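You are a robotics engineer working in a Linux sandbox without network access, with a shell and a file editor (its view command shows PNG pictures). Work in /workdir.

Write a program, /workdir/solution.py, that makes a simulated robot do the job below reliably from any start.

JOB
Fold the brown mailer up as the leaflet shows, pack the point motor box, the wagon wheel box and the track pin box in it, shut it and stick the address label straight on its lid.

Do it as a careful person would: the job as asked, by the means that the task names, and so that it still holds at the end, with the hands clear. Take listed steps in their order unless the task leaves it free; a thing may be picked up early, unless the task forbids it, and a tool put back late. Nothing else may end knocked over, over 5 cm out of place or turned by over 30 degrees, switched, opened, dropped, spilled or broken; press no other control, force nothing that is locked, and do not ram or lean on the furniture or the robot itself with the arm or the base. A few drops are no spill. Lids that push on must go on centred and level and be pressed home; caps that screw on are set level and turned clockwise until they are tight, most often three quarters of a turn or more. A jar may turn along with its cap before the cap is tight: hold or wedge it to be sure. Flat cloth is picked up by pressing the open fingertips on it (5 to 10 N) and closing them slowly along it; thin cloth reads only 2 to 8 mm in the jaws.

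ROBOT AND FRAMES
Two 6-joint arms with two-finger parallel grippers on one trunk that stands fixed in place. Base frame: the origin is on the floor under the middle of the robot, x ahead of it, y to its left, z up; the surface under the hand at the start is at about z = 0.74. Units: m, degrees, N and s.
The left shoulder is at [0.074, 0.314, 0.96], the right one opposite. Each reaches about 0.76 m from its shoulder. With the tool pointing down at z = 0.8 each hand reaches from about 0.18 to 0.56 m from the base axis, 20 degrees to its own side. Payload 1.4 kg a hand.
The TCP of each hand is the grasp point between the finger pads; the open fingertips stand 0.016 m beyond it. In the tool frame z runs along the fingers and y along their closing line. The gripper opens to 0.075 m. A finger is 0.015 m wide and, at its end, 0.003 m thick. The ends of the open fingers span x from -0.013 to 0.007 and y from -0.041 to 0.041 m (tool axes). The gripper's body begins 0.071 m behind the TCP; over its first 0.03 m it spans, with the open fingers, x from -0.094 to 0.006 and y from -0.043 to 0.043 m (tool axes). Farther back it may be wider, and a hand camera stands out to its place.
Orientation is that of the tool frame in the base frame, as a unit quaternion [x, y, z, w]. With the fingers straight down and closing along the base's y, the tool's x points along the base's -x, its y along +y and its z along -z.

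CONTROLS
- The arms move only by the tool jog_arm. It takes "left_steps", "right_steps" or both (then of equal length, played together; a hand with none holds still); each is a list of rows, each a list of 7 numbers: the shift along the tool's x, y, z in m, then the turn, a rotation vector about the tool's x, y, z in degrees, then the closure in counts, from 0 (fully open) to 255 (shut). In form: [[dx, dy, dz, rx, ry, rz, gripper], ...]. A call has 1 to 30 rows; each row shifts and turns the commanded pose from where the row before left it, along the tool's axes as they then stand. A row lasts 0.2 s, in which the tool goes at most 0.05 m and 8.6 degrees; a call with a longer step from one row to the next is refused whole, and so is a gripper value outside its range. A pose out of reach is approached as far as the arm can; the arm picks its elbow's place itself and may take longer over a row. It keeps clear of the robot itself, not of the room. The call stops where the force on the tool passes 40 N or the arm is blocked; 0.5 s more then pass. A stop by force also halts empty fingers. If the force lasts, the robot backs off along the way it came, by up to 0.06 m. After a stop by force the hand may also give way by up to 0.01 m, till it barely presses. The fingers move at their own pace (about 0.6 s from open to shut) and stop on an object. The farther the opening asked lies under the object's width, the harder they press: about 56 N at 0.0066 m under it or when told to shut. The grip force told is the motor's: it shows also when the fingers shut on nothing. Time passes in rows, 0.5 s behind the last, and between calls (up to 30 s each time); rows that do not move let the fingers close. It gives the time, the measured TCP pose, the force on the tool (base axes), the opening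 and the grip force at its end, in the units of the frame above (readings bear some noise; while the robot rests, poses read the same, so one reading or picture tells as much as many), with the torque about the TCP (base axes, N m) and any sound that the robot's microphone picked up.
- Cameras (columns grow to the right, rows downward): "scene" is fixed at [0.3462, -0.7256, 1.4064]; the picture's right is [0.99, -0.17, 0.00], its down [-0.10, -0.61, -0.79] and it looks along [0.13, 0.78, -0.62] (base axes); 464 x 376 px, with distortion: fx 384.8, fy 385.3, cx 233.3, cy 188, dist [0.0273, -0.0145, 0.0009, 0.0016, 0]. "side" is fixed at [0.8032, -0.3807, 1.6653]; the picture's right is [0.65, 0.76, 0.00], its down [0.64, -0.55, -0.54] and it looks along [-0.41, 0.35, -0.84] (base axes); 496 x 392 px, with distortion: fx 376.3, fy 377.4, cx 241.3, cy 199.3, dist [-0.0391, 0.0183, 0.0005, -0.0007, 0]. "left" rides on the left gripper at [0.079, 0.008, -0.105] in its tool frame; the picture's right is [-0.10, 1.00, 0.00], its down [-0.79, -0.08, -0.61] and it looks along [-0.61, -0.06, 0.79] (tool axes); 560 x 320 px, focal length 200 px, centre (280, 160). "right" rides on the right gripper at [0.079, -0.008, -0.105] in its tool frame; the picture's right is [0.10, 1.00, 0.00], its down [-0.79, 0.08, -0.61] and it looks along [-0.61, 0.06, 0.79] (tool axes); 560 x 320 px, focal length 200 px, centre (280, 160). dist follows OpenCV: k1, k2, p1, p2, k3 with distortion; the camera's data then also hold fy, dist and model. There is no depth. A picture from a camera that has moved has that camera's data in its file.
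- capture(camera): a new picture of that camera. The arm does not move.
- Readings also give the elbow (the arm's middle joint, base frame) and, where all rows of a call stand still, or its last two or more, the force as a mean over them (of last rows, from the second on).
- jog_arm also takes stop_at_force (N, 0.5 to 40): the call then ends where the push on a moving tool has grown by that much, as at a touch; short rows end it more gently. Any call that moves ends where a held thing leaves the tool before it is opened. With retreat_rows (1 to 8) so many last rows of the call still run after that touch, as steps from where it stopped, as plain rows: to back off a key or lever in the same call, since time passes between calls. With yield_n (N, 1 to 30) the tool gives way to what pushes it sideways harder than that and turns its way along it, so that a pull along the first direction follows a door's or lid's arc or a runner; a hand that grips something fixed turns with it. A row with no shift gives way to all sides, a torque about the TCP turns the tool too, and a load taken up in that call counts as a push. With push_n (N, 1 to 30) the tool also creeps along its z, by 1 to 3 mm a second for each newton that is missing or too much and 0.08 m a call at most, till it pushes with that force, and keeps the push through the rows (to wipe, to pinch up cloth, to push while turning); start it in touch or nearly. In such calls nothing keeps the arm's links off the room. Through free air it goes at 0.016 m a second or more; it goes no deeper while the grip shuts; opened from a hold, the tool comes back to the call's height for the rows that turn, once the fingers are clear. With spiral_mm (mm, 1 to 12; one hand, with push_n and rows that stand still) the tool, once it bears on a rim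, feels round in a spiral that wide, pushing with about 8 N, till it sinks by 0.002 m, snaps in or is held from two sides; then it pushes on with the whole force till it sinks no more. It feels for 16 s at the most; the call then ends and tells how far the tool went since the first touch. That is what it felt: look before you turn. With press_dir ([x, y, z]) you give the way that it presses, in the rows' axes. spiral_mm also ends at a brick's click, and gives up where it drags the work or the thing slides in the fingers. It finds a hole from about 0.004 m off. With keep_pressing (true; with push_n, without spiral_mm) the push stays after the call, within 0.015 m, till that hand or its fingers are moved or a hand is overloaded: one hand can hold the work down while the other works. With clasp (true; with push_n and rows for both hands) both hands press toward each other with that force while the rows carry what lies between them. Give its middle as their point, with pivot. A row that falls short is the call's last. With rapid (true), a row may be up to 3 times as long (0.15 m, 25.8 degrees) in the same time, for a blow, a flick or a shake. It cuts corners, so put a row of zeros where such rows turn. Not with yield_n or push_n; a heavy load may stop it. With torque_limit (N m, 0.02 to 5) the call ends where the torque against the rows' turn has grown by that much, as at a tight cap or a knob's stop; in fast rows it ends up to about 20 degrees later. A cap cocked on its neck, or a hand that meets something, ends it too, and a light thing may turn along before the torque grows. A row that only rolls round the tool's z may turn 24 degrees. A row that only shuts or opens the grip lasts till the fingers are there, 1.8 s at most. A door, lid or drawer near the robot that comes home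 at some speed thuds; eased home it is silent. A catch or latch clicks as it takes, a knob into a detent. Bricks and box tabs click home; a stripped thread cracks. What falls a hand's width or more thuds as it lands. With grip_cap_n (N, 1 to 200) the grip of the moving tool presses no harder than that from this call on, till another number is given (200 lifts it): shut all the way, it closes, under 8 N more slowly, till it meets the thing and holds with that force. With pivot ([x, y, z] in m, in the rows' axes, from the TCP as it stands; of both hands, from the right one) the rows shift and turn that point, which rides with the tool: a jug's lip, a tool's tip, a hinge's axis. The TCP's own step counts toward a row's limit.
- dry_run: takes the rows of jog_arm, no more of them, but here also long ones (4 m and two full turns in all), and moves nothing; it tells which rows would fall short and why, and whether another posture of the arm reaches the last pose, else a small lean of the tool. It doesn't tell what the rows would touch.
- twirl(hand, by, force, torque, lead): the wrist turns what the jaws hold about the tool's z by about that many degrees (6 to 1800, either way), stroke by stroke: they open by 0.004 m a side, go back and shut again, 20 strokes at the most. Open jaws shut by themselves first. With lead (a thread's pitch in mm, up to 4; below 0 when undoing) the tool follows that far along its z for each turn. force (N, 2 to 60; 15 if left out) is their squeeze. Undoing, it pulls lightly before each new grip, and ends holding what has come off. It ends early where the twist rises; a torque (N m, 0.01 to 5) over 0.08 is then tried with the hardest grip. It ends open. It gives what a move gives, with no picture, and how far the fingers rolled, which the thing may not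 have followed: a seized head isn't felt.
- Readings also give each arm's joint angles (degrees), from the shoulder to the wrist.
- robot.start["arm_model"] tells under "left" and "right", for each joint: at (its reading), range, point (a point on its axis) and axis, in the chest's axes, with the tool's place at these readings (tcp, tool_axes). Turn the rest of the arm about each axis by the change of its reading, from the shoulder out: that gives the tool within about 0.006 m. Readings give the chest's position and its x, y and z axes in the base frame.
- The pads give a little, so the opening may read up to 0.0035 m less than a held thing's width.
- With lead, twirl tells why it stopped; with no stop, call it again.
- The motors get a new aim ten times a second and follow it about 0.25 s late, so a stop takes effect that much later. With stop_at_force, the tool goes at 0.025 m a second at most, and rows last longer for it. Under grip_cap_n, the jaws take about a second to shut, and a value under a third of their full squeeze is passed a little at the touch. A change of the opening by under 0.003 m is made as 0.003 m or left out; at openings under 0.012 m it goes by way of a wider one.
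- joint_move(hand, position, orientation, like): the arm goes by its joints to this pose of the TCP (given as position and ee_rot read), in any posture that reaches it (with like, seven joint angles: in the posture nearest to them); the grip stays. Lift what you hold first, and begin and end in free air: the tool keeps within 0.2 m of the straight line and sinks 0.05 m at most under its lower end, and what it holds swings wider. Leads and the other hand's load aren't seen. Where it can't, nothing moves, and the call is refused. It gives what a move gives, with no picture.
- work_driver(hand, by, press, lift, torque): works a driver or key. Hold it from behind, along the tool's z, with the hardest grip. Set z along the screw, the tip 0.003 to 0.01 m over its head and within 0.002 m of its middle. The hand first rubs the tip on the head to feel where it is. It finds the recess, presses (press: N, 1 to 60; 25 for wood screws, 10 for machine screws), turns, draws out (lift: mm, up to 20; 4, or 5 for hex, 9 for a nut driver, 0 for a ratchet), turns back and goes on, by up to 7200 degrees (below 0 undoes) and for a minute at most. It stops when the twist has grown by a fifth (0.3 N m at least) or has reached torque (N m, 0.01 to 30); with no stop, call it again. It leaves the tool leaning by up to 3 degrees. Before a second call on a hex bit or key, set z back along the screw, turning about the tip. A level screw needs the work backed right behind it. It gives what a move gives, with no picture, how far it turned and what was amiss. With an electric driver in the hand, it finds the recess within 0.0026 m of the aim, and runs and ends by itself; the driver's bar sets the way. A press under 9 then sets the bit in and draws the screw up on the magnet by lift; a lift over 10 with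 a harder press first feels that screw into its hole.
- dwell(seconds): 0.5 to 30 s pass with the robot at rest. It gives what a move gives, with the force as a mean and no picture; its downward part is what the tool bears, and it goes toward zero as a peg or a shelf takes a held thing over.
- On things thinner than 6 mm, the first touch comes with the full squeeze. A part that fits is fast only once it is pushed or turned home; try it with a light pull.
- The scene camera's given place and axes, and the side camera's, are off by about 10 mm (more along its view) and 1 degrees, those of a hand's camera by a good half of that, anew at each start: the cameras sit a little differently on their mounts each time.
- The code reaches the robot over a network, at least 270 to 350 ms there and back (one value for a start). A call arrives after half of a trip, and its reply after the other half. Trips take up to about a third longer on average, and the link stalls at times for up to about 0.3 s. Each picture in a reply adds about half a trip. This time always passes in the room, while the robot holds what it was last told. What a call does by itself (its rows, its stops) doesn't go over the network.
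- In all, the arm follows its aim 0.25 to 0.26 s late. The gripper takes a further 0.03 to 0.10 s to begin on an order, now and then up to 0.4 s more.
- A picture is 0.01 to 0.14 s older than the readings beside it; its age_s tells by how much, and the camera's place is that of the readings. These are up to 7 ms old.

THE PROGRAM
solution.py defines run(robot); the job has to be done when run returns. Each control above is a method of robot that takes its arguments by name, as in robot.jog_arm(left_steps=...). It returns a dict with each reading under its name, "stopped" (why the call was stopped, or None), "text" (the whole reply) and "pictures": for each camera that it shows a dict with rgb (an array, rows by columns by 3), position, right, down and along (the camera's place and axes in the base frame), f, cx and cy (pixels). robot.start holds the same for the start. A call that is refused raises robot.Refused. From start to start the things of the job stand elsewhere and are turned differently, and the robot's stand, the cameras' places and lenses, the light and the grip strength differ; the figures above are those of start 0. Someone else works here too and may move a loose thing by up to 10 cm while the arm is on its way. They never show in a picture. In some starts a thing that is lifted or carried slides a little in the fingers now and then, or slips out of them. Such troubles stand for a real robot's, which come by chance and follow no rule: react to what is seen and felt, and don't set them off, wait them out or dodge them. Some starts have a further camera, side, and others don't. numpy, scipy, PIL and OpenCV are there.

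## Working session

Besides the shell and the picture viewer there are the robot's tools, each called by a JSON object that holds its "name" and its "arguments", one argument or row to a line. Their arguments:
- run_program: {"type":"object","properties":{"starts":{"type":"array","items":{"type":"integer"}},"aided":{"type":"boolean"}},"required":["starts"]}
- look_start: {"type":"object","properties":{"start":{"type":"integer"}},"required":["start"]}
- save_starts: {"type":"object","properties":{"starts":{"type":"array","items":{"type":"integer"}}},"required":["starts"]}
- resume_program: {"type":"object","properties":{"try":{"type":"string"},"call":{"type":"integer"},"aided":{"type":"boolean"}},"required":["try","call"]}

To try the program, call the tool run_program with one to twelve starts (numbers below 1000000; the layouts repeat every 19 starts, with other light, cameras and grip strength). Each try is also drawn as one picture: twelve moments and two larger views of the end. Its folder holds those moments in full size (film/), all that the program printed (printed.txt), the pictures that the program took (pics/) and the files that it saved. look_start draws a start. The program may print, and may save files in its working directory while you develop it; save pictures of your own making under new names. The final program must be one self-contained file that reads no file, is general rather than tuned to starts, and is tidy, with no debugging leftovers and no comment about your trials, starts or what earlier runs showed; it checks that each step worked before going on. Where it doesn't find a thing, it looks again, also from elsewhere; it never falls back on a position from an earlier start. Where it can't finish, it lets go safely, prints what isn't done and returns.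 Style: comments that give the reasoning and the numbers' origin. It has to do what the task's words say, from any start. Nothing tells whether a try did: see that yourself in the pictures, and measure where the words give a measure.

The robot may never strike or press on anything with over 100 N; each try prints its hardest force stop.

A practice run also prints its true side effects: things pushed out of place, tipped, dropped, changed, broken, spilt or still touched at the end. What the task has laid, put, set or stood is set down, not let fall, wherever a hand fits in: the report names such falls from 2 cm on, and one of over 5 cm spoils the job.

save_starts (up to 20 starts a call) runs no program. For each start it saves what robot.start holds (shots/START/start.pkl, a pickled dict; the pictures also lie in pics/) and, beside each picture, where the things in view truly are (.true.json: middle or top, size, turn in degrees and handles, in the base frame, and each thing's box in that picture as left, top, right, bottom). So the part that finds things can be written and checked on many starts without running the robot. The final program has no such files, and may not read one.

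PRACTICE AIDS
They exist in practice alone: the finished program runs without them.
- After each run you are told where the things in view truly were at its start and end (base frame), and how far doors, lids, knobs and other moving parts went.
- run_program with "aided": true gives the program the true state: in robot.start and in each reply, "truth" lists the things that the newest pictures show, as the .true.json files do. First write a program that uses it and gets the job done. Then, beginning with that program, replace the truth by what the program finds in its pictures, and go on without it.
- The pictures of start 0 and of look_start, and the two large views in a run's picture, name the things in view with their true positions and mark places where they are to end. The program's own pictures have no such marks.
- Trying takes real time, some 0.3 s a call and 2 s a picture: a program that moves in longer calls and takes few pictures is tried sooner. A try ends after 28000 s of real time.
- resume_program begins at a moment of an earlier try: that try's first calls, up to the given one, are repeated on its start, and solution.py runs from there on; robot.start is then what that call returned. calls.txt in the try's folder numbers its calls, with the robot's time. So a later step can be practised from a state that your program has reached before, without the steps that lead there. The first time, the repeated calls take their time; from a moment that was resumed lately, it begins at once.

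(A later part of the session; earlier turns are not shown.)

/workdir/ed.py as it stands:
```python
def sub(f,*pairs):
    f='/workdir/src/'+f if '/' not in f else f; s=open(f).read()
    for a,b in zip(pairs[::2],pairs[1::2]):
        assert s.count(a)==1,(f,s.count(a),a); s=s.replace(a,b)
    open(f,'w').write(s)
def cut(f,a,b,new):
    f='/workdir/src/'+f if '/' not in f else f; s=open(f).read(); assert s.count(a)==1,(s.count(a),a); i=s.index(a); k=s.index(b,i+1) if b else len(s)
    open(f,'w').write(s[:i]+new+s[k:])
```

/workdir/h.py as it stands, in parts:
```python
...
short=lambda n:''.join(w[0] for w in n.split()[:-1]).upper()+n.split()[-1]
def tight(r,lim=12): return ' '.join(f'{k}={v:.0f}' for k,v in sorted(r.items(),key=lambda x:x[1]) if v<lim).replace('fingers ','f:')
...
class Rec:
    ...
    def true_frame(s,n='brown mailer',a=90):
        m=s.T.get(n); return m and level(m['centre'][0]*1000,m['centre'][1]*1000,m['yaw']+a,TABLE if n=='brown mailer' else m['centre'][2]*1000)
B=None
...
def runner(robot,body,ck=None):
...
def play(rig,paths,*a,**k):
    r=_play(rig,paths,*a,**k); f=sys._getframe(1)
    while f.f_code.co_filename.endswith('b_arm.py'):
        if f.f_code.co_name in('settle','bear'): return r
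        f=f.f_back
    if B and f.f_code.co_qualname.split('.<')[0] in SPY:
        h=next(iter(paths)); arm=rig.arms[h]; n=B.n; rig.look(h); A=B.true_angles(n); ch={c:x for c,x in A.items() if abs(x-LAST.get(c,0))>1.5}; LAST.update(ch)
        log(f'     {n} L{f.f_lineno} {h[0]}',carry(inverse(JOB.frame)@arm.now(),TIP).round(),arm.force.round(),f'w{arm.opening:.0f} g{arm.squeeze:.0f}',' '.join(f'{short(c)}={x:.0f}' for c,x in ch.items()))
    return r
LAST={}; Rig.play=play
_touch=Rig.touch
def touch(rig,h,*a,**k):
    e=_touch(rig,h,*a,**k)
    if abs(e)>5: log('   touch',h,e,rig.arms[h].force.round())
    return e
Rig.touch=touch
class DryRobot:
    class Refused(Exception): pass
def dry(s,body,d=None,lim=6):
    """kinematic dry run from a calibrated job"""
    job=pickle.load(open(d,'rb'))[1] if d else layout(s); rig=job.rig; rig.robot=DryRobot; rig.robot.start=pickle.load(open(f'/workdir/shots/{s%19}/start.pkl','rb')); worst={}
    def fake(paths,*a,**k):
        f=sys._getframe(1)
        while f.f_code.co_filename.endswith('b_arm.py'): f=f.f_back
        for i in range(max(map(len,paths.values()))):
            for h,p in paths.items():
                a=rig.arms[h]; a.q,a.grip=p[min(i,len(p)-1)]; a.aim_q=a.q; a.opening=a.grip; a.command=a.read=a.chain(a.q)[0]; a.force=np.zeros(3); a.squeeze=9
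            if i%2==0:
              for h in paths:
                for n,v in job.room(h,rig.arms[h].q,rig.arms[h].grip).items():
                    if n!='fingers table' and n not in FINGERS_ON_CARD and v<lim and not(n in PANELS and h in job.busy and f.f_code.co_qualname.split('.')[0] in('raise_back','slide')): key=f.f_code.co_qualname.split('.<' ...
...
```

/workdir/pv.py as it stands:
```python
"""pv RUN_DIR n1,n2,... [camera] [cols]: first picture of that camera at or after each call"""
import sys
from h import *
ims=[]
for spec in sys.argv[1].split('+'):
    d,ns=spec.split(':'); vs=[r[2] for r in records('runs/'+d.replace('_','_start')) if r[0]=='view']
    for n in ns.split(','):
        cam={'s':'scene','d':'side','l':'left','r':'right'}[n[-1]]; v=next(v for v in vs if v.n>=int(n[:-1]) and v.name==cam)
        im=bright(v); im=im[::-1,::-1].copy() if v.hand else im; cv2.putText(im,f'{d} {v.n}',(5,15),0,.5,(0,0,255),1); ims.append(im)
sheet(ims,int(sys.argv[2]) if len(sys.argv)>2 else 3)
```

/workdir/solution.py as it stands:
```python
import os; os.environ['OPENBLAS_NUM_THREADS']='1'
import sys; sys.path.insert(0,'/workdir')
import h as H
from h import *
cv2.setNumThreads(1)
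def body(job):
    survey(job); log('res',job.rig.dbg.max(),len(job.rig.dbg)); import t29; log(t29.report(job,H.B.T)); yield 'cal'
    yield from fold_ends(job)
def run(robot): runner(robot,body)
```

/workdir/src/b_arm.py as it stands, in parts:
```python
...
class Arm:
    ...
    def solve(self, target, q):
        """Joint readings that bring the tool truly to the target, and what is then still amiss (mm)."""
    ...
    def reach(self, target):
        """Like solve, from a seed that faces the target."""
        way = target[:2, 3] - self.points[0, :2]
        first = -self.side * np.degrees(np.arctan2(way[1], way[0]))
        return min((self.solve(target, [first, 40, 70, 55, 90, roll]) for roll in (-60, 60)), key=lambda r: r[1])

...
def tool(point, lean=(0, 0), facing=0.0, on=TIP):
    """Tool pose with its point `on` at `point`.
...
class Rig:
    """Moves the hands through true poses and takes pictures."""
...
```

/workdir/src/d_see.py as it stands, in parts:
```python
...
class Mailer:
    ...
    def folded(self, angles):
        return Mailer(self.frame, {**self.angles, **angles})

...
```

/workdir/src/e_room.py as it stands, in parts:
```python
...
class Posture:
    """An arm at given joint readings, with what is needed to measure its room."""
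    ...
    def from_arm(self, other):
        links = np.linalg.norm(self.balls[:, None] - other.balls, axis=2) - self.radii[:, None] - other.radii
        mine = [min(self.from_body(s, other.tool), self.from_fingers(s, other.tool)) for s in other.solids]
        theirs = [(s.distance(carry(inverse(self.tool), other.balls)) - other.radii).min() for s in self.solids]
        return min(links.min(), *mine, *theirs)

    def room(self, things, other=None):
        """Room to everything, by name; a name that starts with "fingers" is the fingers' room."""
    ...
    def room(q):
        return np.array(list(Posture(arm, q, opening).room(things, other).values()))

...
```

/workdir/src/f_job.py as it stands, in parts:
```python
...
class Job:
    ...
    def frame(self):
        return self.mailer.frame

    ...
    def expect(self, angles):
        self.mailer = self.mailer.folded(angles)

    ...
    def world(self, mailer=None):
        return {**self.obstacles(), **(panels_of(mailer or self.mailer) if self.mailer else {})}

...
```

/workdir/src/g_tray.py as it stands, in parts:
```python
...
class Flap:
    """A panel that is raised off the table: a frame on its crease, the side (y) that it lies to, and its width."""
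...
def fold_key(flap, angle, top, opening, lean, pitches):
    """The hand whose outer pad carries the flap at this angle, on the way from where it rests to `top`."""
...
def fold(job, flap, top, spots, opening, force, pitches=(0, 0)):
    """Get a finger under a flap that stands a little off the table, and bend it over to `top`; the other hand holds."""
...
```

{"name": "run_program", "arguments": {
  "starts": [19,25,29,36],
  "aided": true
}}

```text
start 19: the program ran to its end; ended at 325 s after 210 calls; force stops 0; side effects: none; picture: runs/075_start19/film.png
truly, at the start (base frame, m): brown mailer middle [0.381, -0.015, 0.741], turned -90.0 degrees; point motor box middle [0.573, 0.392, 0.754], turned -5.0 degrees; brown mailer inside top [0.385, -0.015, 0.743], turned -90.0 degrees; wagon wheel box middle [0.565, 0.311, 0.754], turned -5.0 degrees; track pin box middle [0.557, 0.229, 0.754], turned -5.0 degrees; address label middle [0.507, -0.368, 0.815], turned -97.0 degrees; brown mailer front wall middle [0.288, -0.016, 0.741], turned to 0.0 degrees (shut 90.0, open 0.0); brown mailer right front ear middle [0.291, -0.131, 0.741], turned to -0.0 degrees (shut 90.0, open 0.0); brown mailer right outer wall middle [0.382, -0.145, 0.741], turned to -0.0 degrees (shut 90.0, open 0.0); brown mailer right wall top middle [0.383, -0.185, 0.741], turned to 0.0 degrees (shut 90.0, open 0.0); brown mailer left front ear middle [0.289, 0.099, 0.741], turned to -0.0 degrees (shut 90.0, open 0.0); brown mailer right inner wall middle [0.383, -0.225, 0.741], turned to 0.0 degrees (shut 90.0, open 0.0); brown mailer right back ear middle [0.474, -0.13, 0.741], turned to 0.0 degrees (shut 90.0, open 0.0); brown mailer back wall middle [0.474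, -0.015, 0.741], turned to -0.0 degrees (shut 90.0, open 0.0); brown mailer left outer wall middle [0.38, 0.115, 0.741], turned to -0.0 degrees (shut 90.0, open 0.0); brown mailer left wall top middle [0.38, 0.154, 0.741], turned to 0.0 degrees (shut 90.0, open 0.0)
truly, at the end (base frame, m): brown mailer middle [0.351, 0.004, 0.742], turned -89.0 degrees; point motor box middle [0.573, 0.392, 0.754], turned -5.0 degrees; brown mailer inside top [0.355, 0.004, 0.743], turned -89.0 degrees; wagon wheel box middle [0.565, 0.311, 0.754], turned -5.0 degrees; track pin box middle [0.557, 0.229, 0.754], turned -5.0 degrees; address label middle [0.507, -0.368, 0.815], turned -97.0 degrees; brown mailer left inner wall middle [0.349, 0.213, 0.742], turned to -0.0 degrees (shut 90.0, open 0.0); brown mailer left wall top middle [0.349, 0.173, 0.742], turned to 0.4 degrees (shut 90.0, open 0.0); brown mailer left outer wall middle [0.35, 0.134, 0.741], turned to -0.0 degrees (shut 90.0, open 0.0); order board middle [0.565, 0.313, 0.743], turned -5.0 degrees; brown mailer left front ear middle [0.258, 0.118, 0.742], turned to 0.5 degrees (shut 90.0, open 0.0); brown mailer left back ear middle [0.442, 0.094, 0.767], turned to 92.3 degrees (shut 90.0, open 0.0); brown mailer left lid wing middle [0.534, 0.115, 0.742], turned to 0.4 degrees (shut 90.0, open 0.0); brown mailer front wall middle [0.258, 0.002, 0.742], turned to 0.0 degrees (shut 90.0, open 0.0); brown mailer back wall middle [0.444, 0.005, 0.741], turned to -0.0 degrees (shut 90.0, open 0.0); label feeder middle [0.55, -0.373, 0.777], turned -97.0 degrees
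truly, parts that move: brown mailer front wall turns from 90 (shut) to 0 (open) degrees: 0 at the start, 0 to 0 on the way, 0 at the end; brown mailer right front ear turns from 90 (shut) to 0 (open) degrees: -0 at the start, -0 to 0.2 on the way, 0.2 at the end; brown mailer right outer wall turns from 90 (shut) to 0 (open) degrees: -0 at the start, -0 to 0.3 on the way, 0.2 at the end; brown mailer right wall top turns from 90 (shut) to 0 (open) degrees: 0 at the start, 0 to 0.4 on the way, 0.3 at the end; brown mailer left front ear turns from 90 (shut) to 0 (open) degrees: -0 at the start, -0 to 0.5 on the way, 0.5 at the end; brown mailer right inner wall turns from 90 (shut) to 0 (open) degrees: 0 at the start, 0 to 0 on the way, -0 at the end; brown mailer right back ear turns from 90 (shut) to 0 (open) degrees: 0 at the start, 0 to 164.7 on the way, 93.1 at the end; brown mailer back wall turns from 90 (shut) to 0 (open) degrees: -0 at the start, -0 to -0 on the way, -0 at the end

start 25: the program ran to its end; ended at 790 s after 535 calls; force stops 0; side effects: none; picture: runs/075_start25/film.png
truly, at the start (base frame, m): brown mailer middle [0.265, -0.067, 0.741], turned -111.0 degrees; point motor box middle [0.327, 0.282, 0.754], turned 124.0 degrees; brown mailer inside top [0.269, -0.068, 0.743], turned -111.0 degrees; wagon wheel box middle [0.395, 0.328, 0.754], turned 124.0 degrees; track pin box middle [0.463, 0.374, 0.754], turned 124.0 degrees; address label middle [0.375, -0.424, 0.815], turned -68.0 degrees; brown mailer front wall middle [0.179, -0.034, 0.741], turned to 0.0 degrees (shut 90.0, open 0.0); brown mailer back wall middle [0.352, -0.1, 0.741], turned to -0.0 degrees (shut 90.0, open 0.0); brown mailer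 left outer wall middle [0.311, 0.055, 0.741], turned to -0.0 degrees (shut 90.0, open 0.0); brown mailer left front ear middle [0.22, 0.073, 0.741], turned to -0.0 degrees (shut 90.0, open 0.0); brown mailer left back ear middle [0.392, 0.008, 0.741], turned to 0.0 degrees (shut 90.0, open 0.0); brown mailer right outer wall middle [0.219, -0.189, 0.741], turned to -0.0 degrees (shut 90.0, open 0.0); brown mailer left inner wall middle [0.339, 0.129, 0.741], turned to 0.0 degrees (shut 90.0, open 0.0); brown mailer left wall top middle [0.325, 0.092, 0.741], turned to 0.0 degrees (shut 90.0, open 0.0); brown mailer right back ear middle [0.31, -0.207, 0.741], turned to 0.0 degrees (shut 90.0, open 0.0); brown mailer right wall top middle [0.205, -0.226, 0.741], turned to 0.0 degrees (shut 90.0, open 0.0)
truly, at the end (base frame, m): brown mailer middle [0.461, 0.008, 0.742], turned -107.0 degrees; point motor box middle [0.327, 0.282, 0.754], turned 124.0 degrees; brown mailer inside top [0.464, 0.007, 0.743], turned -107.0 degrees; wagon wheel box middle [0.395, 0.328, 0.754], turned 124.0 degrees; track pin box middle [0.463, 0.374, 0.754], turned 124.0 degrees; address label middle [0.375, -0.424, 0.815], turned -68.0 degrees; brown mailer left outer wall middle [0.498, 0.132, 0.742], turned to -0.0 degrees (shut 90.0, open 0.0); brown mailer left wall top middle [0.509, 0.171, 0.742], turned to 0.7 degrees (shut 90.0, open 0.0); brown mailer left front ear middle [0.458, 0.103, 0.776], turned to 88.2 degrees (shut 90.0, open 0.0); brown mailer right front ear middle [0.406, -0.07, 0.776], turned to 89.3 degrees (shut 90.0, open 0.0); brown mailer left inner wall middle [0.52, 0.208, 0.743], turned to 0.3 degrees (shut 90.0, open 0.0); brown mailer left back ear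 middle [0.557, 0.072, 0.781], turned to 90.9 degrees (shut 90.0, open 0.0); brown mailer right back ear middle [0.504, -0.105, 0.781], turned to 77.1 degrees (shut 90.0, open 0.0); brown mailer right outer wall middle [0.423, -0.117, 0.742], turned to 0.0 degrees (shut 90.0, open 0.0); brown mailer front wall middle [0.408, 0.024, 0.778], turned to 91.9 degrees (shut 90.0, open 0.0); brown mailer right wall top middle [0.412, -0.155, 0.742], turned to 0.6 degrees (shut 90.0, open 0.0)
truly, parts that move: brown mailer front wall turns from 90 (shut) to 0 (open) degrees: 0 at the start, 0 to 160.6 on the way, 91.9 at the end; brown mailer back wall turns from 90 (shut) to 0 (open) degrees: -0 at the start, -0 to 92.4 on the way, 31.3 at the end; brown mailer left outer wall turns from 90 (shut) to 0 (open) degrees: -0 at the start, -0 to 0.5 on the way, -0 at the end; brown mailer left front ear turns from 90 (shut) to 0 (open) degrees: -0 at the start, -75.2 to 159.5 on the way, 88.2 at the end; brown mailer left back ear turns from 90 (shut) to 0 (open) degrees: 0 at the start, 0 to 164.9 on the way, 90.9 at the end; brown mailer right outer wall turns from 90 (shut) to 0 (open) degrees: -0 at the start, -0.1 to 0.6 on the way, 0 at the end; brown mailer left inner wall turns from 90 (shut) to 0 (open) degrees: 0 at the start, -0.2 to 0.3 on the way, 0.3 at the end; brown mailer left wall top turns from 90 (shut) to 0 (open) degrees: 0 at the start, 0 to 0.8 on the way, 0.7 at the end

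start 29: the program ran to its end; ended at 612 s after 413 calls; force stops 1, the hardest at 40 N; side effects: none; picture: runs/075_start29/film.png
truly, at the start (base frame, m): brown mailer middle [0.404, -0.066, 0.741], turned -109.0 degrees; point motor box middle [0.59, 0.319, 0.754], turned 55.0 degrees; brown mailer inside top [0.408, -0.067, 0.743], turned -109.0 degrees; wagon wheel box middle [0.657, 0.271, 0.754], turned 55.0 degrees; track pin box middle [0.723, 0.224, 0.754], turned 55.0 degrees; address label middle [0.527, -0.417, 0.815], turned -69.0 degrees; brown mailer right outer wall middle [0.362, -0.189, 0.741], turned to -0.0 degrees (shut 90.0, open 0.0); brown mailer right wall top middle [0.35, -0.227, 0.741], turned to 0.0 degrees (shut 90.0, open 0.0); brown mailer right front ear middle [0.28, -0.146, 0.741], turned to -0.0 degrees (shut 90.0, open 0.0); brown mailer right inner wall middle [0.337, -0.264, 0.741], turned to 0.0 degrees (shut 90.0, open 0.0); brown mailer right back ear middle [0.454, -0.205, 0.741], turned to 0.0 degrees (shut 90.0, open 0.0); brown mailer front wall middle [0.316, -0.036, 0.741], turned to 0.0 degrees (shut 90.0, open 0.0); brown mailer back wall middle [0.492, -0.096, 0.741], turned to -0.0 degrees (shut 90.0, open 0.0); brown mailer right lid wing middle [0.543, -0.229, 0.741], turned to 0.0 degrees (shut 90.0, open 0.0); brown mailer lid middle [0.579, -0.125, 0.741], turned to -0.0 degrees (shut 90.0, open 0.0); brown mailer left front ear middle [0.355, 0.072, 0.741], turned to -0.0 degrees (shut 90.0, open 0.0)
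truly, at the end (base frame, m): brown mailer middle [0.466, 0.005, 0.77], turned -108.0 degrees; point motor box middle [0.59, 0.319, 0.754], turned 55.0 degrees; brown mailer inside top [0.47, 0.004, 0.769], turned -108.0 degrees; wagon wheel box middle [0.657, 0.271, 0.754], turned 55.0 degrees; track pin box middle [0.723, 0.224, 0.754], turned 55.0 degrees; address label middle [0.527, -0.417, 0.815], turned -69.0 degrees; brown mailer right inner wall middle [0.402, -0.194, 0.771], turned to -0.1 degrees (shut 90.0, open 0.0); brown mailer right wall top middle [0.414, -0.157, 0.77], turned to 0.2 degrees (shut 90.0, open 0.0); brown mailer left front ear middle [0.457, 0.122, 0.836], turned to -42.5 degrees (shut 90.0, open 0.0); label feeder middle [0.567, -0.402, 0.777], turned -69.0 degrees; brown mailer right front ear middle [0.389, -0.084, 0.836], turned to -42.5 degrees (shut 90.0, open 0.0); brown mailer left inner wall middle [0.531, 0.204, 0.77], turned to -0.0 degrees (shut 90.0, open 0.0); brown mailer right outer wall middle [0.426, -0.119, 0.77], turned to 0.6 degrees (shut 90.0, open 0.0); brown mailer left wall top middle [0.519, 0.167, 0.77], turned to 0.3 degrees (shut 90.0, open 0.0); brown mailer left outer wall middle [0.507, 0.129, 0.77], turned to -0.0 degrees (shut 90.0, open 0.0); brown mailer right back ear middle [0.517, -0.108, 0.768], turned to 85.9 degrees (shut 90.0, open 0.0)
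truly, parts that move: brown mailer right outer wall turns from 90 (shut) to 0 (open) degrees: -0 at the start, -0 to 0.9 on the way, 0.6 at the end; brown mailer right wall top turns from 90 (shut) to 0 (open) degrees: 0 at the start, 0 to 0.8 on the way, 0.2 at the end; brown mailer right front ear turns from 90 (shut) to 0 (open) degrees: -0 at the start, -78.9 to 1 on the way, -42.5 at the end; brown mailer right inner wall turns from 90 (shut) to 0 (open) degrees: 0 at the start, -0.1 to 0 on the way, -0.1 at the end; brown mailer right back ear turns from 90 (shut) to 0 (open) degrees: 0 at the start, 0 to 165 on the way, 85.9 at the end; brown mailer front wall turns from 90 (shut) to 0 (open) degrees: 0 at the start, 0 to 161.9 on the way, 91.8 at the end; brown mailer back wall turns from 90 (shut) to 0 (open) degrees: -0 at the start, -0 to 92.4 on the way, 31.7 at the end; brown mailer right lid wing turns from 90 (shut) to 0 (open) degrees: 0 at the start, 0 to 0.2 on the way, 0.1 at the end

start 36: the program ran to its end; ended at 547 s after 349 calls; force stops 0; side effects: none; picture: runs/075_start36/film.png
truly, at the start (base frame, m): brown mailer middle [0.442, -0.122, 0.741], turned -106.0 degrees; point motor box middle [0.484, 0.228, 0.754], turned 111.0 degrees; brown mailer inside top [0.446, -0.123, 0.743], turned -106.0 degrees; wagon wheel box middle [0.56, 0.258, 0.754], turned 111.0 degrees; track pin box middle [0.636, 0.288, 0.754], turned 111.0 degrees; address label middle [0.525, -0.422, 0.815], turned -117.0 degrees; brown mailer right front ear middle [0.322, -0.207, 0.741], turned to -0.0 degrees (shut 90.0, open 0.0); brown mailer right outer wall middle [0.406, -0.247, 0.741], turned to -0.0 degrees (shut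 90.0, open 0.0); brown mailer front wall middle [0.353, -0.096, 0.741], turned to 0.0 degrees (shut 90.0, open 0.0); brown mailer right wall top middle [0.395, -0.285, 0.741], turned to 0.0 degrees (shut 90.0, open 0.0); brown mailer right inner wall middle [0.384, -0.323, 0.741], turned to 0.0 degrees (shut 90.0, open 0.0); brown mailer right back ear middle [0.498, -0.258, 0.741], turned to 0.0 degrees (shut 90.0, open 0.0); brown mailer back wall middle [0.531, -0.147, 0.741], turned to -0.0 degrees (shut 90.0, open 0.0); brown mailer left front ear middle [0.385, 0.014, 0.741], turned to -0.0 degrees (shut 90.0, open 0.0); brown mailer left outer wall middle [0.477, 0.003, 0.741], turned to -0.0 degrees (shut 90.0, open 0.0); brown mailer right lid wing middle [0.589, -0.277, 0.741], turned to 0.0 degrees (shut 90.0, open 0.0)
truly, at the end (base frame, m): brown mailer middle [0.477, -0.109, 0.769], turned -77.0 degrees; point motor box middle [0.51, 0.239, 0.754], turned 113.0 degrees; brown mailer inside top [0.481, -0.108, 0.769], turned -77.0 degrees; wagon wheel box middle [0.586, 0.271, 0.754], turned 113.0 degrees; track pin box middle [0.662, 0.302, 0.754], turned 112.0 degrees; address label middle [0.525, -0.422, 0.815], turned -117.0 degrees; brown mailer left inner wall middle [0.429, 0.094, 0.77], turned to -0.1 degrees (shut 90.0, open 0.0); order board middle [0.584, 0.271, 0.743], turned 112.0 degrees; brown mailer left wall top middle [0.438, 0.056, 0.77], turned to 0.1 degrees (shut 90.0, open 0.0); brown mailer left front ear middle [0.409, -0.012, 0.835], turned to -36.6 degrees (shut 90.0, open 0.0); brown mailer left outer wall middle [0.447, 0.017, 0.769], turned to 0.2 degrees (shut 90.0, open 0.0); label feeder middle [0.563, -0.442, 0.777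], turned -117.0 degrees; brown mailer right front ear middle [0.46, -0.227, 0.835], turned to -36.6 degrees (shut 90.0, open 0.0)
truly, parts that move: brown mailer right front ear turns from 90 (shut) to 0 (open) degrees: -0 at the start, -71.6 to 0.5 on the way, -36.6 at the end; brown mailer right outer wall turns from 90 (shut) to 0 (open) degrees: -0 at the start, -0 to 0.5 on the way, 0.2 at the end; brown mailer front wall turns from 90 (shut) to 0 (open) degrees: 0 at the start, 0 to 159.5 on the way, 92.4 at the end; brown mailer right wall top turns from 90 (shut) to 0 (open) degrees: 0 at the start, -0.1 to 1 on the way, -0.1 at the end; brown mailer right inner wall turns from 90 (shut) to 0 (open) degrees: 0 at the start, -0.3 to 0 on the way, -0.3 at the end; brown mailer right back ear turns from 90 (shut) to 0 (open) degrees: 0 at the start, 0 to 161.3 on the way, 89.4 at the end; brown mailer back wall turns from 90 (shut) to 0 (open) degrees: -0 at the start, -0 to 92.4 on the way, 33.2 at the end; brown mailer left front ear turns from 90 (shut) to 0 (open) degrees: -0 at the start, -71.6 to 1.1 on the way, -36.6 at the end
```

```bash
cd /workdir && sed -i "s/grep -v '^ \*\[~^\]' \$d\/log.txt/grep -Ev '^ *[~^]|^  File|^    [a-z]|^Traceback|^res' \$d\/log.txt/; s/cut -c1-170/uniq -f1 | cut -c1-150/" sl; ./sl 75 14 19; ./sl 75 60 25; ./sl 75 22 29 | head -14; ./sl 75 20 36 | head -12
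```

```text
== 075_start19
   NOTE 190 right hand out of reach, appro row 11 (row 11: joint 4 at its end (1 is at the shoulder); short by 0.01 m and 1
[192] approach 1v 0.88/153  e[-4. -2. -1.]  back=-0/-0
   NOTE 195 right hand out of reach, appro row 1 (row 1: joint 4 at its end (1 is at the shoulder); short by 0.006 m and 2.
  !! raising the back wall: the move was stopped: right hand out of reach, approached as far as the arm can
   NOTE 197 right hand out of reach, appro row 2 (row 2: joint 4 at its end (1 is at the shoulder); short by 0.012 m and 0.
[200] check 2v 0.87/482  e[-5. -2. -1.]  back=-0/-0
   NOTE 201 right hand out of reach, appro row 9 (row 9: joint 4 at its end (1 is at the shoulder); short by 0.01 m and 1.0
[203] approach 1v 0.86/153  e[-4. -2. -1.]  back=0/-0
   NOTE 205 right hand out of reach, appro row 1 (row 1: joint 4 at its end (1 is at the shoulder); short by 0.009 m and 2.
  !! raising the back wall: the move was stopped: right hand out of reach, approached as far as the arm can
   NOTE 207 right hand out of reach, appro row 1 (row 1: joint 4 at its end (1 is at the shoulder); short by 0.006 m and 0.
[210] check 2v 0.87/489  e[-4. -1. -1.]  back=-0/-0
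lib.Defeat: raising the back wall

== 075_start25
M[-4.  2.  1.]| -10   4   1 q0.73| -11   5   1 q0.73| -12   8   1 q0.67|   2  -7   1 q0.21| -11   5   3 q0.77| 665  44 -13 q0.77
CHECK cal 33 48s cpu11 [261. -65.] -20
[61] check 1v 0.96/233  e[-4.  3.  1.]  
[96] check 1v 0.99/258  e[-5.  3.  1.]  
[118] nip 4v 0.92/738 moved[ 0.2 -4.5 -0.1] e[-4.  3.  0.]  LBear=6/6
[141] check 2v 0.95/394  e[-5.  3.  1.]  LBear=90/92
[162] nip 4v 0.92/805  e[-5.  1.  0.]  RBear=9/9
[191] check 4v 0.88/640  e[-5.  2.  1.]  RBear=93/92
CHECK ears 191 236s cpu24 [303. -53.] 0
[209] check 2v 0.84/409  e[-5.  3.  1.]  back=28/28
  !! moving the mailer: the right hand feels nothing to bear on
[237] check 1v 0.90/383  e[-4.  3.  1.]  
[265] check 1v 0.84/248  e[-3.  4.  1.]  
[268] approach 1v 0.82/125  e[-5.  2.  1.]  back=25/24
[280] check 2v 0.86/408 moved[ 4.4  2.3 -0.7] e[-5.  3.  1.]  back=39/39
[312] check 1v 0.83/225  e[-3.  6.  0.]  
CHECK back 312 366s cpu32 [429.  -1.] -1
[333] nip 3v 0.85/547  e[-5.  5.  0.]  front=7/9
[359] check 4v 0.88/714 moved[ 4.9  4.3 -2.6] e[-4.  5.  1.]  front=9/9 LFear=-1/0 RFear=-2/0
[388] check 4v 0.89/713 moved[ 4.8  2.9 -2.7] e[-4.  4.  1.]  front=9/9 LFear=-1/0 RFear=-2/0
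[418] check 4v 0.80/662 moved[13.5  3.6 -6.2] e[-5.  4.  1.]  front=76/76 LFear=-1/0 RFear=-6/0
[421] approach 1v 0.85/142  e[-6.  4.  1.]  RFear=-6/0
[429] approach 2v 0.61/267 moved[4.6 0.5 0.9] e[-2.  4.  2.]  back=39/27 RFear=-6/0 RBear=93/85
[448] check 4v 0.74/639 moved[ 2.   2.3 -3.3] e[-4.  4.  2.]  front=93/93 back=39/30 LFear=-40/-40 RFear=-38/-40 RBear=93/77
CHECK front 448 538s cpu47 [455.  12.] -14
[451] approach 1v 0.62/158  e[-6.  5.  1.]  back=39/30 RBear=93/77
[461] approach 1v 0.81/118  e[-5.  4.  1.]  LFear=-40/-40 RBear=93/77
[477] check 4v 0.72/766 moved[ 3.4  1.6 -0.9] e[-4.  4.  1.]  front=91/92 LFear=-2/88 RBear=93/77
[480] approach 1v 0.60/155  e[-4.  4.  1.]  back=39/31 LFear=-2/88 RBear=93/77
[492] approach 4v 0.70/673  e[-4.  5.  2.]  LFear=-1/88 RBear=93/77
  !! turning the left front ear in: the left hand has shut to 0 mm, not on what it should hold
[508] check 4v 0.76/1057  e[-2.  6.  0.]  front=92/92 LFear=89/88
[510] approach 1v 0.66/172  e[-4.  7.  1.]  back=39/31
[519] approach 1v 0.68/109  e[-4.  5.  0.]  RFear=-40/-40 RBear=93/77
[535] check 4v 0.75/793  e[-4.  5.  1.]  front=91/92 RFear=90/89 RBear=93/77
CHECK twisted 535 664s cpu60 [457.  13.] -16
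== 075_start29
CHECK ears 176 217s cpu22 [345.  -2.] -1
[192] check 2v 0.79/378 moved[-0.2  3.5 -0.6] e[7. 3. 1.]  back=25/26
[194] approach 1v 0.70/103  e[6. 1. 0.]  back=24/26
[209] check 2v 0.76/312 moved[ 0.1  3.8 -0.6] e[8. 2. 1.]  back=37/39
[213] approach 2v 0.67/288  e[7. 2. 1.]  back=37/39
[227] check 2v 0.71/312 moved[ 0.7  2.5 -1.2] e[7. 3. 0.]  back=38/39
[260] check 1v 0.78/250  e[9. 4. 0.]  
CHECK back 260 311s cpu27 [431.   0.] 0
[279] nip 2v 0.84/399 moved[ 2.8  0.5 -0.3] e[7. 3. 0.]  front=10/9
[308] check 4v 0.88/770 moved[ 5.9  2.6 -3.2] e[6. 4. 1.]  front=9/8 LFear=0/1 RFear=-2/1
[338] check 4v 0.89/771 moved[ 5.2  1.2 -3.1] e[6. 4. 1.]  front=8/8 LFear=1/1 RFear=1/1
[367] check 4v 0.86/804 moved[ 18.9   6.3 -10.2] e[7. 4. 1.]  front=76/76 LFear=-1/0 RFear=2/-0
[380] approach 3v 0.61/482  e[6. 5. 0.]  back=38/28
== 075_start36
[270] nip 2v 0.84/336  e[ 2. 13.  2.]  front=11/10
[273] approach 1v 0.89/143  e[ 3. 13.  2.]  Lwing=0/-11
[280] approach 1v 0.82/75  e[ 3. 12.  1.]  back=39/27 LBear=91/83 Lwing=0/-11
[297] check 4v 0.79/789 moved[16.  -7.6 10.5] e[ 5. 14.  2.]  front=79/80 back=39/32 LFear=-4/-4 LBear=91/81 Lwing=0/-11 RFear=-2/-4
[300] approach 1v 0.71/169 moved[-0.4  2.6  0.2] e[ 4. 16.  2.]  back=39/32 LBear=91/81 Lwing=0/-11
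   touch left 5.3 [-2.  3. 17.]
[308] approach 2v 0.71/288  e[ 4. 14.  2.]  back=39/32 LBear=91/72
[327] check LOST {'RFear': -37, 'back': 33, 'LFear': -37, 'LBear': 73}
  !! folding the front panel: the mailer is not to be seen in the shape expected
[337] check LOST {'RFear': -37, 'LFear': -37}
  !! folding the front panel: the mailer is not to be seen in the shape expected
```

```bash
cd /workdir && head -c 1500 runs/075_start19/notes.txt | grep -iE "reach|command|short" | cut -c1-700; echo; grep -v "^import\|^from" runs/054_start0/solution.py | cut -c1-420; sed -n 140,163p ops.py | cut -c1-330
```

```text
right hand out of reach, approached as far as the arm can: row 1 (row 1: joint 4 at its end (1 is at the shoulder); short by 0.019 m and 5.0 degrees)

def body(b):
    o=b.resume('/workdir/runs/049_start0/ck_back.pkl'); s=Ops(b,o); rig=s.rig; F=s.F
    h='left'; s.nip(h,F@level(-56.5,25,-90,0),-1,72.6,top=30); s.expect(front=10); F=s.sync(); assert s.A['front']>4
    G=F@level(-56.5,35,-90,0); s.park(h); args=dict(top=160,w=30,l0=28,l1=0,pitch=(10,36)); B,_=fold_path(G,-1,72.6,s.A['front'],**args)
    s.hold('right',[(10,-55),(25,-55),(25,-40)],(0,0,-24),s.postures(h,[B(a) for a in (60,110,150)],30),[{'front':120},{'front':150}])
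    s.fold(h,G,-1,72.6,s.A['front'],f=2.5,**args); s.expect(front=89,left_front_ear=-36,right_front_ear=-36); F=s.sync(); b.check('front',o)
    for h in HANDS:
        g=other_hand(h); k=SIDE[h]
        for x in HANDS: s.lift(x); s.park(x)
        s.hold(g,[(0,-k*130)],(0,0,-22),s.postures(h,[twist_key(s,h,a) for a in (12,60,110,140,162)],30)); s.twist(h); F=s.sync()
    for x in HANDS: s.lift(x); s.park(x)
    s.drag('left',level(345,-15,0)); F=s.F; b.check('ears',o)
    h='left'; s.nip(h,F@level(-15,173.1,0,0),1,71,top=26); F=s.sync()
    g='right'; at=(110,28); a0=s.A['back']; s.travel(g,s.ear_grip(g,a0,46-91+a0,at)@pose((0,0,-35)),20); s.wall_stroke(g,a0,91,None,46,at); s.expect(back=90); F=s.sync()
    s.side_lift(h,pitch=24); F=s.sync(); b.check('lifted',o)
    s.side_roll(h); b.check('squeeze',o); rig.grasp(h,7); s.st('squeeze',h); rig.grasp(h,40); s.st('open',h,keep=(h,))
def run(robot): runner(body,robot,centre=(360,15,780),size=250,span=300)
if __name__=='__main__': body(Dry())
def fold_path(G,k,r,a0,top,w,l0,l1,pitch):
    """poses of the hand whose outer pad carries the flap from a0 to top"""
    d=np.clip((r*sind(a0)-1)/cosd(l0),6,14)
    def B(a,out=0):
        l=np.interp(a,(90-l0,max(top,100)),(l0,l1)); p=np.interp(a,(20,110),pitch); flat=a>90-l0
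        u=(r-np.interp(a,(90-l0,110-l0),(d,max(d,13))) if flat else r)+out
        return G@fork((0,k*(u*cosd(a)+1.5*sind(a)),2.7+u*sind(a)-1.5*cosd(a)),-k*l,p,0,(3,k*w/2,16 if flat else 16-d))
    return B,d
def fold(s,h,G,k,r,a0,top=170,w=50,wait=1,f=2,l0=35,l1=0,pitch=(0,0),verbose=()):
    rig=s.rig; ON=np.array([3,w/2*k,16.]); B,d=fold_path(G,k,r,a0,top,w,l0,l1,pitch)
    a0=max(a0,np.degrees((d*cosd(l0)+.5)/r))
    C=lambda a,f=f:s.W(h,B(a),(0,-k*(sind(a)*f+cosd(a)*(a<60)),cosd(a)*f),ON,G)
    o=lambda y,z:pose(G[:3,:3]@(0,k*y,z))@B(a0)
    s.travel(h,o(14,12),w); rig.settle(h); rig.go(h,o(10,0),o(0,0),on=ON,speed=50)
    at=a0
    for t in (*verbose,top):
        rig.go(h,*[C(a) for a in np.linspace(at,t,2+int((t-at)/14))[1:]],on=ON,speed=60); at=t
        if t==top:
            for _ in range(3):
                a=rig.arms[h]; miss=carry(B(top),ON)-carry(a.now(),ON); rig.go(h,pose(miss)@a.true(a.aim_q),on=ON,speed=30)
        s.st(f'fold{t}',h,ON)
    rig.go(h,*[C(a,0) for a in np.linspace(top,.6*top-22,5)],on=ON,speed=80); T=rig.arms[h].true(rig.arms[h].aim_q)
    rig.go(h,pose(G[:3,:3]@(0,k*5,40))@T,slack=20); s.st('  off',h,ON)
Ops.fold=fold
```

```bash
cd /workdir && python3 pv.py 075_36:273l,273s,280r+075_29:289l,289r,380r 3
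```

```text
(no output)
```

View /workdir/v/a.png

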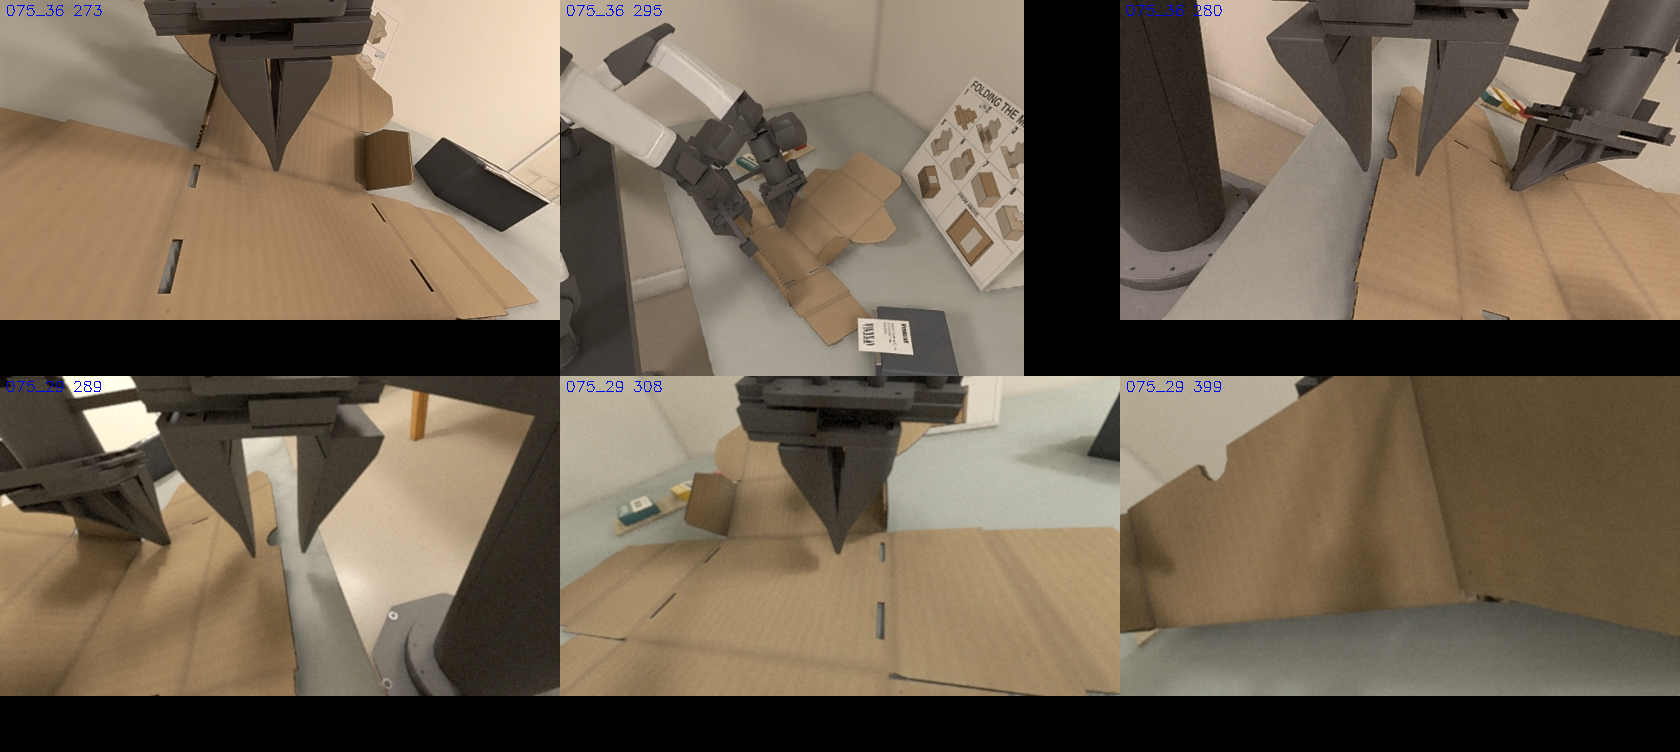

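```bash
cd /workdir && cat > e1.py <<'E'
from ed import *
sub('./h.py',"' '.join(f'{short(c)}={x:.0f}' for c,x in ch.items()))","' '.join(f'{short(c)}={x:.0f}' for c,x in ch.items()),slid())",
"LAST={}; Rig.play=play","""LAST={}; Rig.play=play
def slid():
    F=B.true_frame(); d=gap(LAST.setdefault('F',F),F)[[0,1,5]]; t=B.T['brown mailer']['tilt']
    if abs(d).max()>1.5: LAST['F']=F; return f'slid{d.round()}'+(f' tilt{t}' if t>1 else '')
    return f'tilt{t}' if t>1 else ''
SPLIT={}
_go=Rig.go
def go(rig,h,*keys,**k):
    f=sys._getframe(1); n=SPLIT.get(f.f_code.co_name,99)
    for i in range(0,len(keys),n): r=_go(rig,h,*keys[i:i+n],**k)
    return r
Rig.go=go""",
"    while f.f_code.co_filename.endswith('b_arm.py'):\n        if f.f_code.co_name in","    while f.f_code.co_filename.endswith(('b_arm.py','h.py')):\n        if f.f_code.co_name in",
"        while f.f_code.co_filename.endswith('b_arm.py'): f=f.f_back","        while f.f_code.co_filename.endswith(('b_arm.py','/h.py')): f=f.f_back")
E
python3 e1.py; cat > t34.py <<'E'
from h import *
n,job,T=pickle.load(open('runs/075_start29/ck_back.pkl','rb'))
flap=Flap(job,'front','left',-HALF_X,30,-90,-1,72.6); job.expect({'front':10})
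keys=[fold_key(flap,a,158,30,28,(10,36)) for a in (60,110,135,158)]
other=job.arms['left']; arm=job.arms['right']; k=-1; q=other.reach(keys[0])[0]; P=[Posture(other,q:=other.solve(T,q)[0],30) for T in keys]
worlds=[job.world(job.mailer.folded({'front':a,'right front ear':e})) for a,e in ((90,0),(120,0),(140,-30),(158,-70))]
out=[]
for inward,spot,fw,facing in product((0,12,25,40,55),[(x,y) for x in (10,25,40) for y in (-25,-40,-55,-70,-110,-130)],(-20,-5,10,25),(-45,0,45,90)):
    q,miss=arm.reach(job.frame@tool((*spot,4),(fw,-k*inward),-k*facing))
    if miss>1: continue
    m=Posture(arm,q,0); r={}
    for w in worlds:
        for n_,v in m.room(w).items():
            if not n_.startswith(('fingers table','fingers floor','fingers right outer','fingers right top')): r[n_]=min(v,r.get(n_,99))
    r['arm']=min(m.from_arm(p) for p in P); out.append((min(r.values()),inward,spot,fw,facing,tight(r,min(r.values())+4)))
out.sort(reverse=True)
seen=set()
for o in out:
    if o[2] not in seen: seen.add(o[2]); print(round(o[0]),*o[1:])
E
OPENBLAS_NUM_THREADS=1 python3 t34.py; cat > solution.py <<'E'
import os; os.environ['OPENBLAS_NUM_THREADS']='1'
import sys; sys.path.insert(0,'/workdir')
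import h as H
from h import *
cv2.setNumThreads(1)
def body(job):
    H.SPY={'fold'}; H.SPLIT={'fold':2}
    flap=Flap(job, "front", 'left', -HALF_X, 30, -90, -1, 72.6); nip(job,flap,top=31)
    fold(job,flap,158,spots=[(10, -55), (25, -55), (25, -40)], opening=30, force=2.5, pitches=(10, 36))
def run(robot): runner(robot,body,'/workdir/runs/075_start29/ck_back.pkl')
E
```

```text
25 25 (40, -130) 10 0 f:right inner=25 arm=27 right wing=28
22 25 (25, -130) 10 0 f:right front ear=22 f:right inner=25
20 40 (10, -130) -5 0 f:right inner=20 right inner=23
19 40 (25, -110) 10 0 f:back=19 f:right back ear=21 f:right front ear=21 f:front=21
17 40 (10, -110) -5 0 f:right wing=17 f:front=19 f:right front ear=19 right wing=20
17 25 (40, -110) 10 0 f:right back ear=17 f:back=17
8 12 (40, -40) 25 0 front=8 f:back=9 f:front=10 right front ear=10 arm=10
5 25 (40, -25) 25 0 front=5 right front ear=6 right back ear=7 f:front=8 f:right back ear=9 f:back=9
4 12 (40, -55) 25 0 f:right back ear=4
1 40 (25, -70) 10 -45 f:front=1 f:right back ear=2 f:right front ear=2 right inner=4
1 25 (25, -55) 10 45 f:front=1 f:right back ear=2
1 12 (25, -40) 10 0 arm=1 f:front=4
0 40 (40, -70) 25 -45 f:right back ear=0
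0 55 (10, -70) -5 0 f:right front ear=-0 f:front=0 f:right back ear=1
-2 25 (10, -55) -5 90 f:front=-2 arm=-1 right back ear=1
-3 40 (10, -25) -5 90 f:front=-3 right back ear=0 front=1
-3 25 (10, -40) -5 45 right back ear=-3 f:front=-2 arm=0
-3 25 (25, -25) 10 0 right back ear=-3
```

{"name": "resume_program", "arguments": {
  "try": "075_start29",
  "call": 260,
  "aided": true
}}

```text
start 29: the program ran to its end; ended at 460 s after 65 calls; force stops 1, the hardest at 40 N; side effects: none; picture: runs/076_start29/film.png
truly, at the start (base frame, m): brown mailer middle [0.404, -0.066, 0.741], turned -109.0 degrees; point motor box middle [0.59, 0.319, 0.754], turned 55.0 degrees; brown mailer inside top [0.408, -0.067, 0.743], turned -109.0 degrees; wagon wheel box middle [0.657, 0.271, 0.754], turned 55.0 degrees; track pin box middle [0.723, 0.224, 0.754], turned 55.0 degrees; address label middle [0.527, -0.417, 0.815], turned -69.0 degrees; brown mailer right outer wall middle [0.362, -0.189, 0.741], turned to -0.0 degrees (shut 90.0, open 0.0); brown mailer right wall top middle [0.35, -0.227, 0.741], turned to 0.0 degrees (shut 90.0, open 0.0); brown mailer right front ear middle [0.28, -0.146, 0.741], turned to -0.0 degrees (shut 90.0, open 0.0); brown mailer right inner wall middle [0.337, -0.264, 0.741], turned to 0.0 degrees (shut 90.0, open 0.0); brown mailer right back ear middle [0.454, -0.205, 0.741], turned to 0.0 degrees (shut 90.0, open 0.0); brown mailer front wall middle [0.316, -0.036, 0.741], turned to 0.0 degrees (shut 90.0, open 0.0); brown mailer back wall middle [0.492, -0.096, 0.741], turned to -0.0 degrees (shut 90.0, open 0.0); brown mailer right lid wing middle [0.543, -0.229, 0.741], turned to 0.0 degrees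 (shut 90.0, open 0.0); brown mailer lid middle [0.579, -0.125, 0.741], turned to -0.0 degrees (shut 90.0, open 0.0); brown mailer left front ear middle [0.355, 0.072, 0.741], turned to -0.0 degrees (shut 90.0, open 0.0)
truly, at the end (base frame, m): brown mailer middle [0.441, 0.0, 0.742], turned -99.0 degrees; point motor box middle [0.59, 0.319, 0.754], turned 55.0 degrees; brown mailer inside top [0.445, 0.0, 0.743], turned -99.0 degrees; wagon wheel box middle [0.657, 0.271, 0.754], turned 55.0 degrees; track pin box middle [0.723, 0.224, 0.754], turned 55.0 degrees; address label middle [0.527, -0.417, 0.815], turned -69.0 degrees; brown mailer right back ear middle [0.496, -0.1, 0.783], turned to 87.4 degrees (shut 90.0, open 0.0); brown mailer right outer wall middle [0.421, -0.128, 0.742], turned to 0.0 degrees (shut 90.0, open 0.0); brown mailer front wall middle [0.375, 0.011, 0.776], turned to 72.7 degrees (shut 90.0, open 0.0); brown mailer right front ear middle [0.358, -0.103, 0.775], turned to 0.8 degrees (shut 90.0, open 0.0); brown mailer back wall middle [0.526, -0.013, 0.763], turned to 36.8 degrees (shut 90.0, open 0.0); brown mailer right wall top middle [0.415, -0.167, 0.742], turned to 0.3 degrees (shut 90.0, open 0.0); brown mailer left front ear middle [0.393, 0.124, 0.775], turned to 1.0 degrees (shut 90.0, open 0.0); brown mailer right inner wall middle [0.409, -0.206, 0.742], turned to -0.1 degrees (shut 90.0, open 0.0); brown mailer left back ear middle [0.523, 0.078, 0.783], turned to 91.9 degrees (shut 90.0, open 0.0); brown mailer right lid wing middle [0.582, -0.132, 0.817], turned to 0.2 degrees (shut 90.0, open 0.0)
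truly, parts that move: brown mailer right outer wall turns from 90 (shut) to 0 (open) degrees: -0 at the start, -0 to 0.9 on the way, 0 at the end; brown mailer right wall top turns from 90 (shut) to 0 (open) degrees: 0 at the start, 0 to 0.8 on the way, 0.3 at the end; brown mailer right front ear turns from 90 (shut) to 0 (open) degrees: -0 at the start, -0 to 1 on the way, 0.8 at the end; brown mailer right inner wall turns from 90 (shut) to 0 (open) degrees: 0 at the start, -0.1 to 0 on the way, -0.1 at the end; brown mailer right back ear turns from 90 (shut) to 0 (open) degrees: 0 at the start, 0 to 165 on the way, 87.4 at the end; brown mailer front wall turns from 90 (shut) to 0 (open) degrees: 0 at the start, 0 to 124.6 on the way, 72.7 at the end; brown mailer back wall turns from 90 (shut) to 0 (open) degrees: -0 at the start, -0 to 92.4 on the way, 36.8 at the end; brown mailer right lid wing turns from 90 (shut) to 0 (open) degrees: 0 at the start, 0 to 0.2 on the way, 0.2 at the end
```

```bash
cd /workdir && cat > sl <<'E'
#!/bin/bash
# sl RUN [n] [start] [grep -v pattern]
for d in /workdir/runs/$(printf %03d $((10#$1)))_start${3:-*}; do echo "== $(basename $d)"; grep -Ev '^ *[~^]|^  File "(/workdir/h|sol)|^    [a-z]|^Traceback|^res' $d/log.txt | grep -Ev "${4:-ZZZZ}" | uniq -f1 | sed 's/\. / /g; s/\.\]/]/g; s/  */ /g; s/\[ /[/g; s/-0\b/0/g' | cut -c1-150 | tail -${2:-30}; done
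E
./sl 76 40
```

```text
== 076_start29
[279] nip 2v 0.84/395 e[7 3 1] front=12/11
 293 L144 l [-118 29 8] [0 0 0] w30 g0 RBear=87 front=11 back=38 LBear=92 
 297 L146 l [-110 27 8] [0 1 0] w30 g0 
 299 L147 l [-98 30 35] [-1 -1 -3] w30 g1 front=30 slid[2 1 -2]
 301 L147 l [-81 33 52] [-4 2 -2] w30 g2 front=44 slid[5 2 -2]
 303 L147 l [-55 36 59] [-6 2 3] w30 g2 front=62 slid[7 1 -4]
 305 L147 l [-23 30 54] [-4 0 1] w30 g1 front=89 
 307 L147 l [-3 28 38] [-3 1 4] w30 g1 front=117 
 309 L147 l [-2 27 29] [-4 0 8] w30 g2 front=124 
 311 L149 l [-2 27 26] [-6 2 14] w31 g3 
 313 L149 l [-1 28 25] [-9 2 16] w31 g6 
 315 L149 l [0 29 23] [-11 0 14] w32 g7 
 317 L150 l [-13 31 39] [0 -2 -2] w30 g1 front=100 slid[2 0 -1]
 319 L150 l [-42 29 63] [2 -1 -1] w30 g0 front=73 
 321 L150 l [-62 29 61] [1 -1 -1] w30 g0 
 323 L152 l [-65 30 100] [0 1 -1] w30 g0 
```

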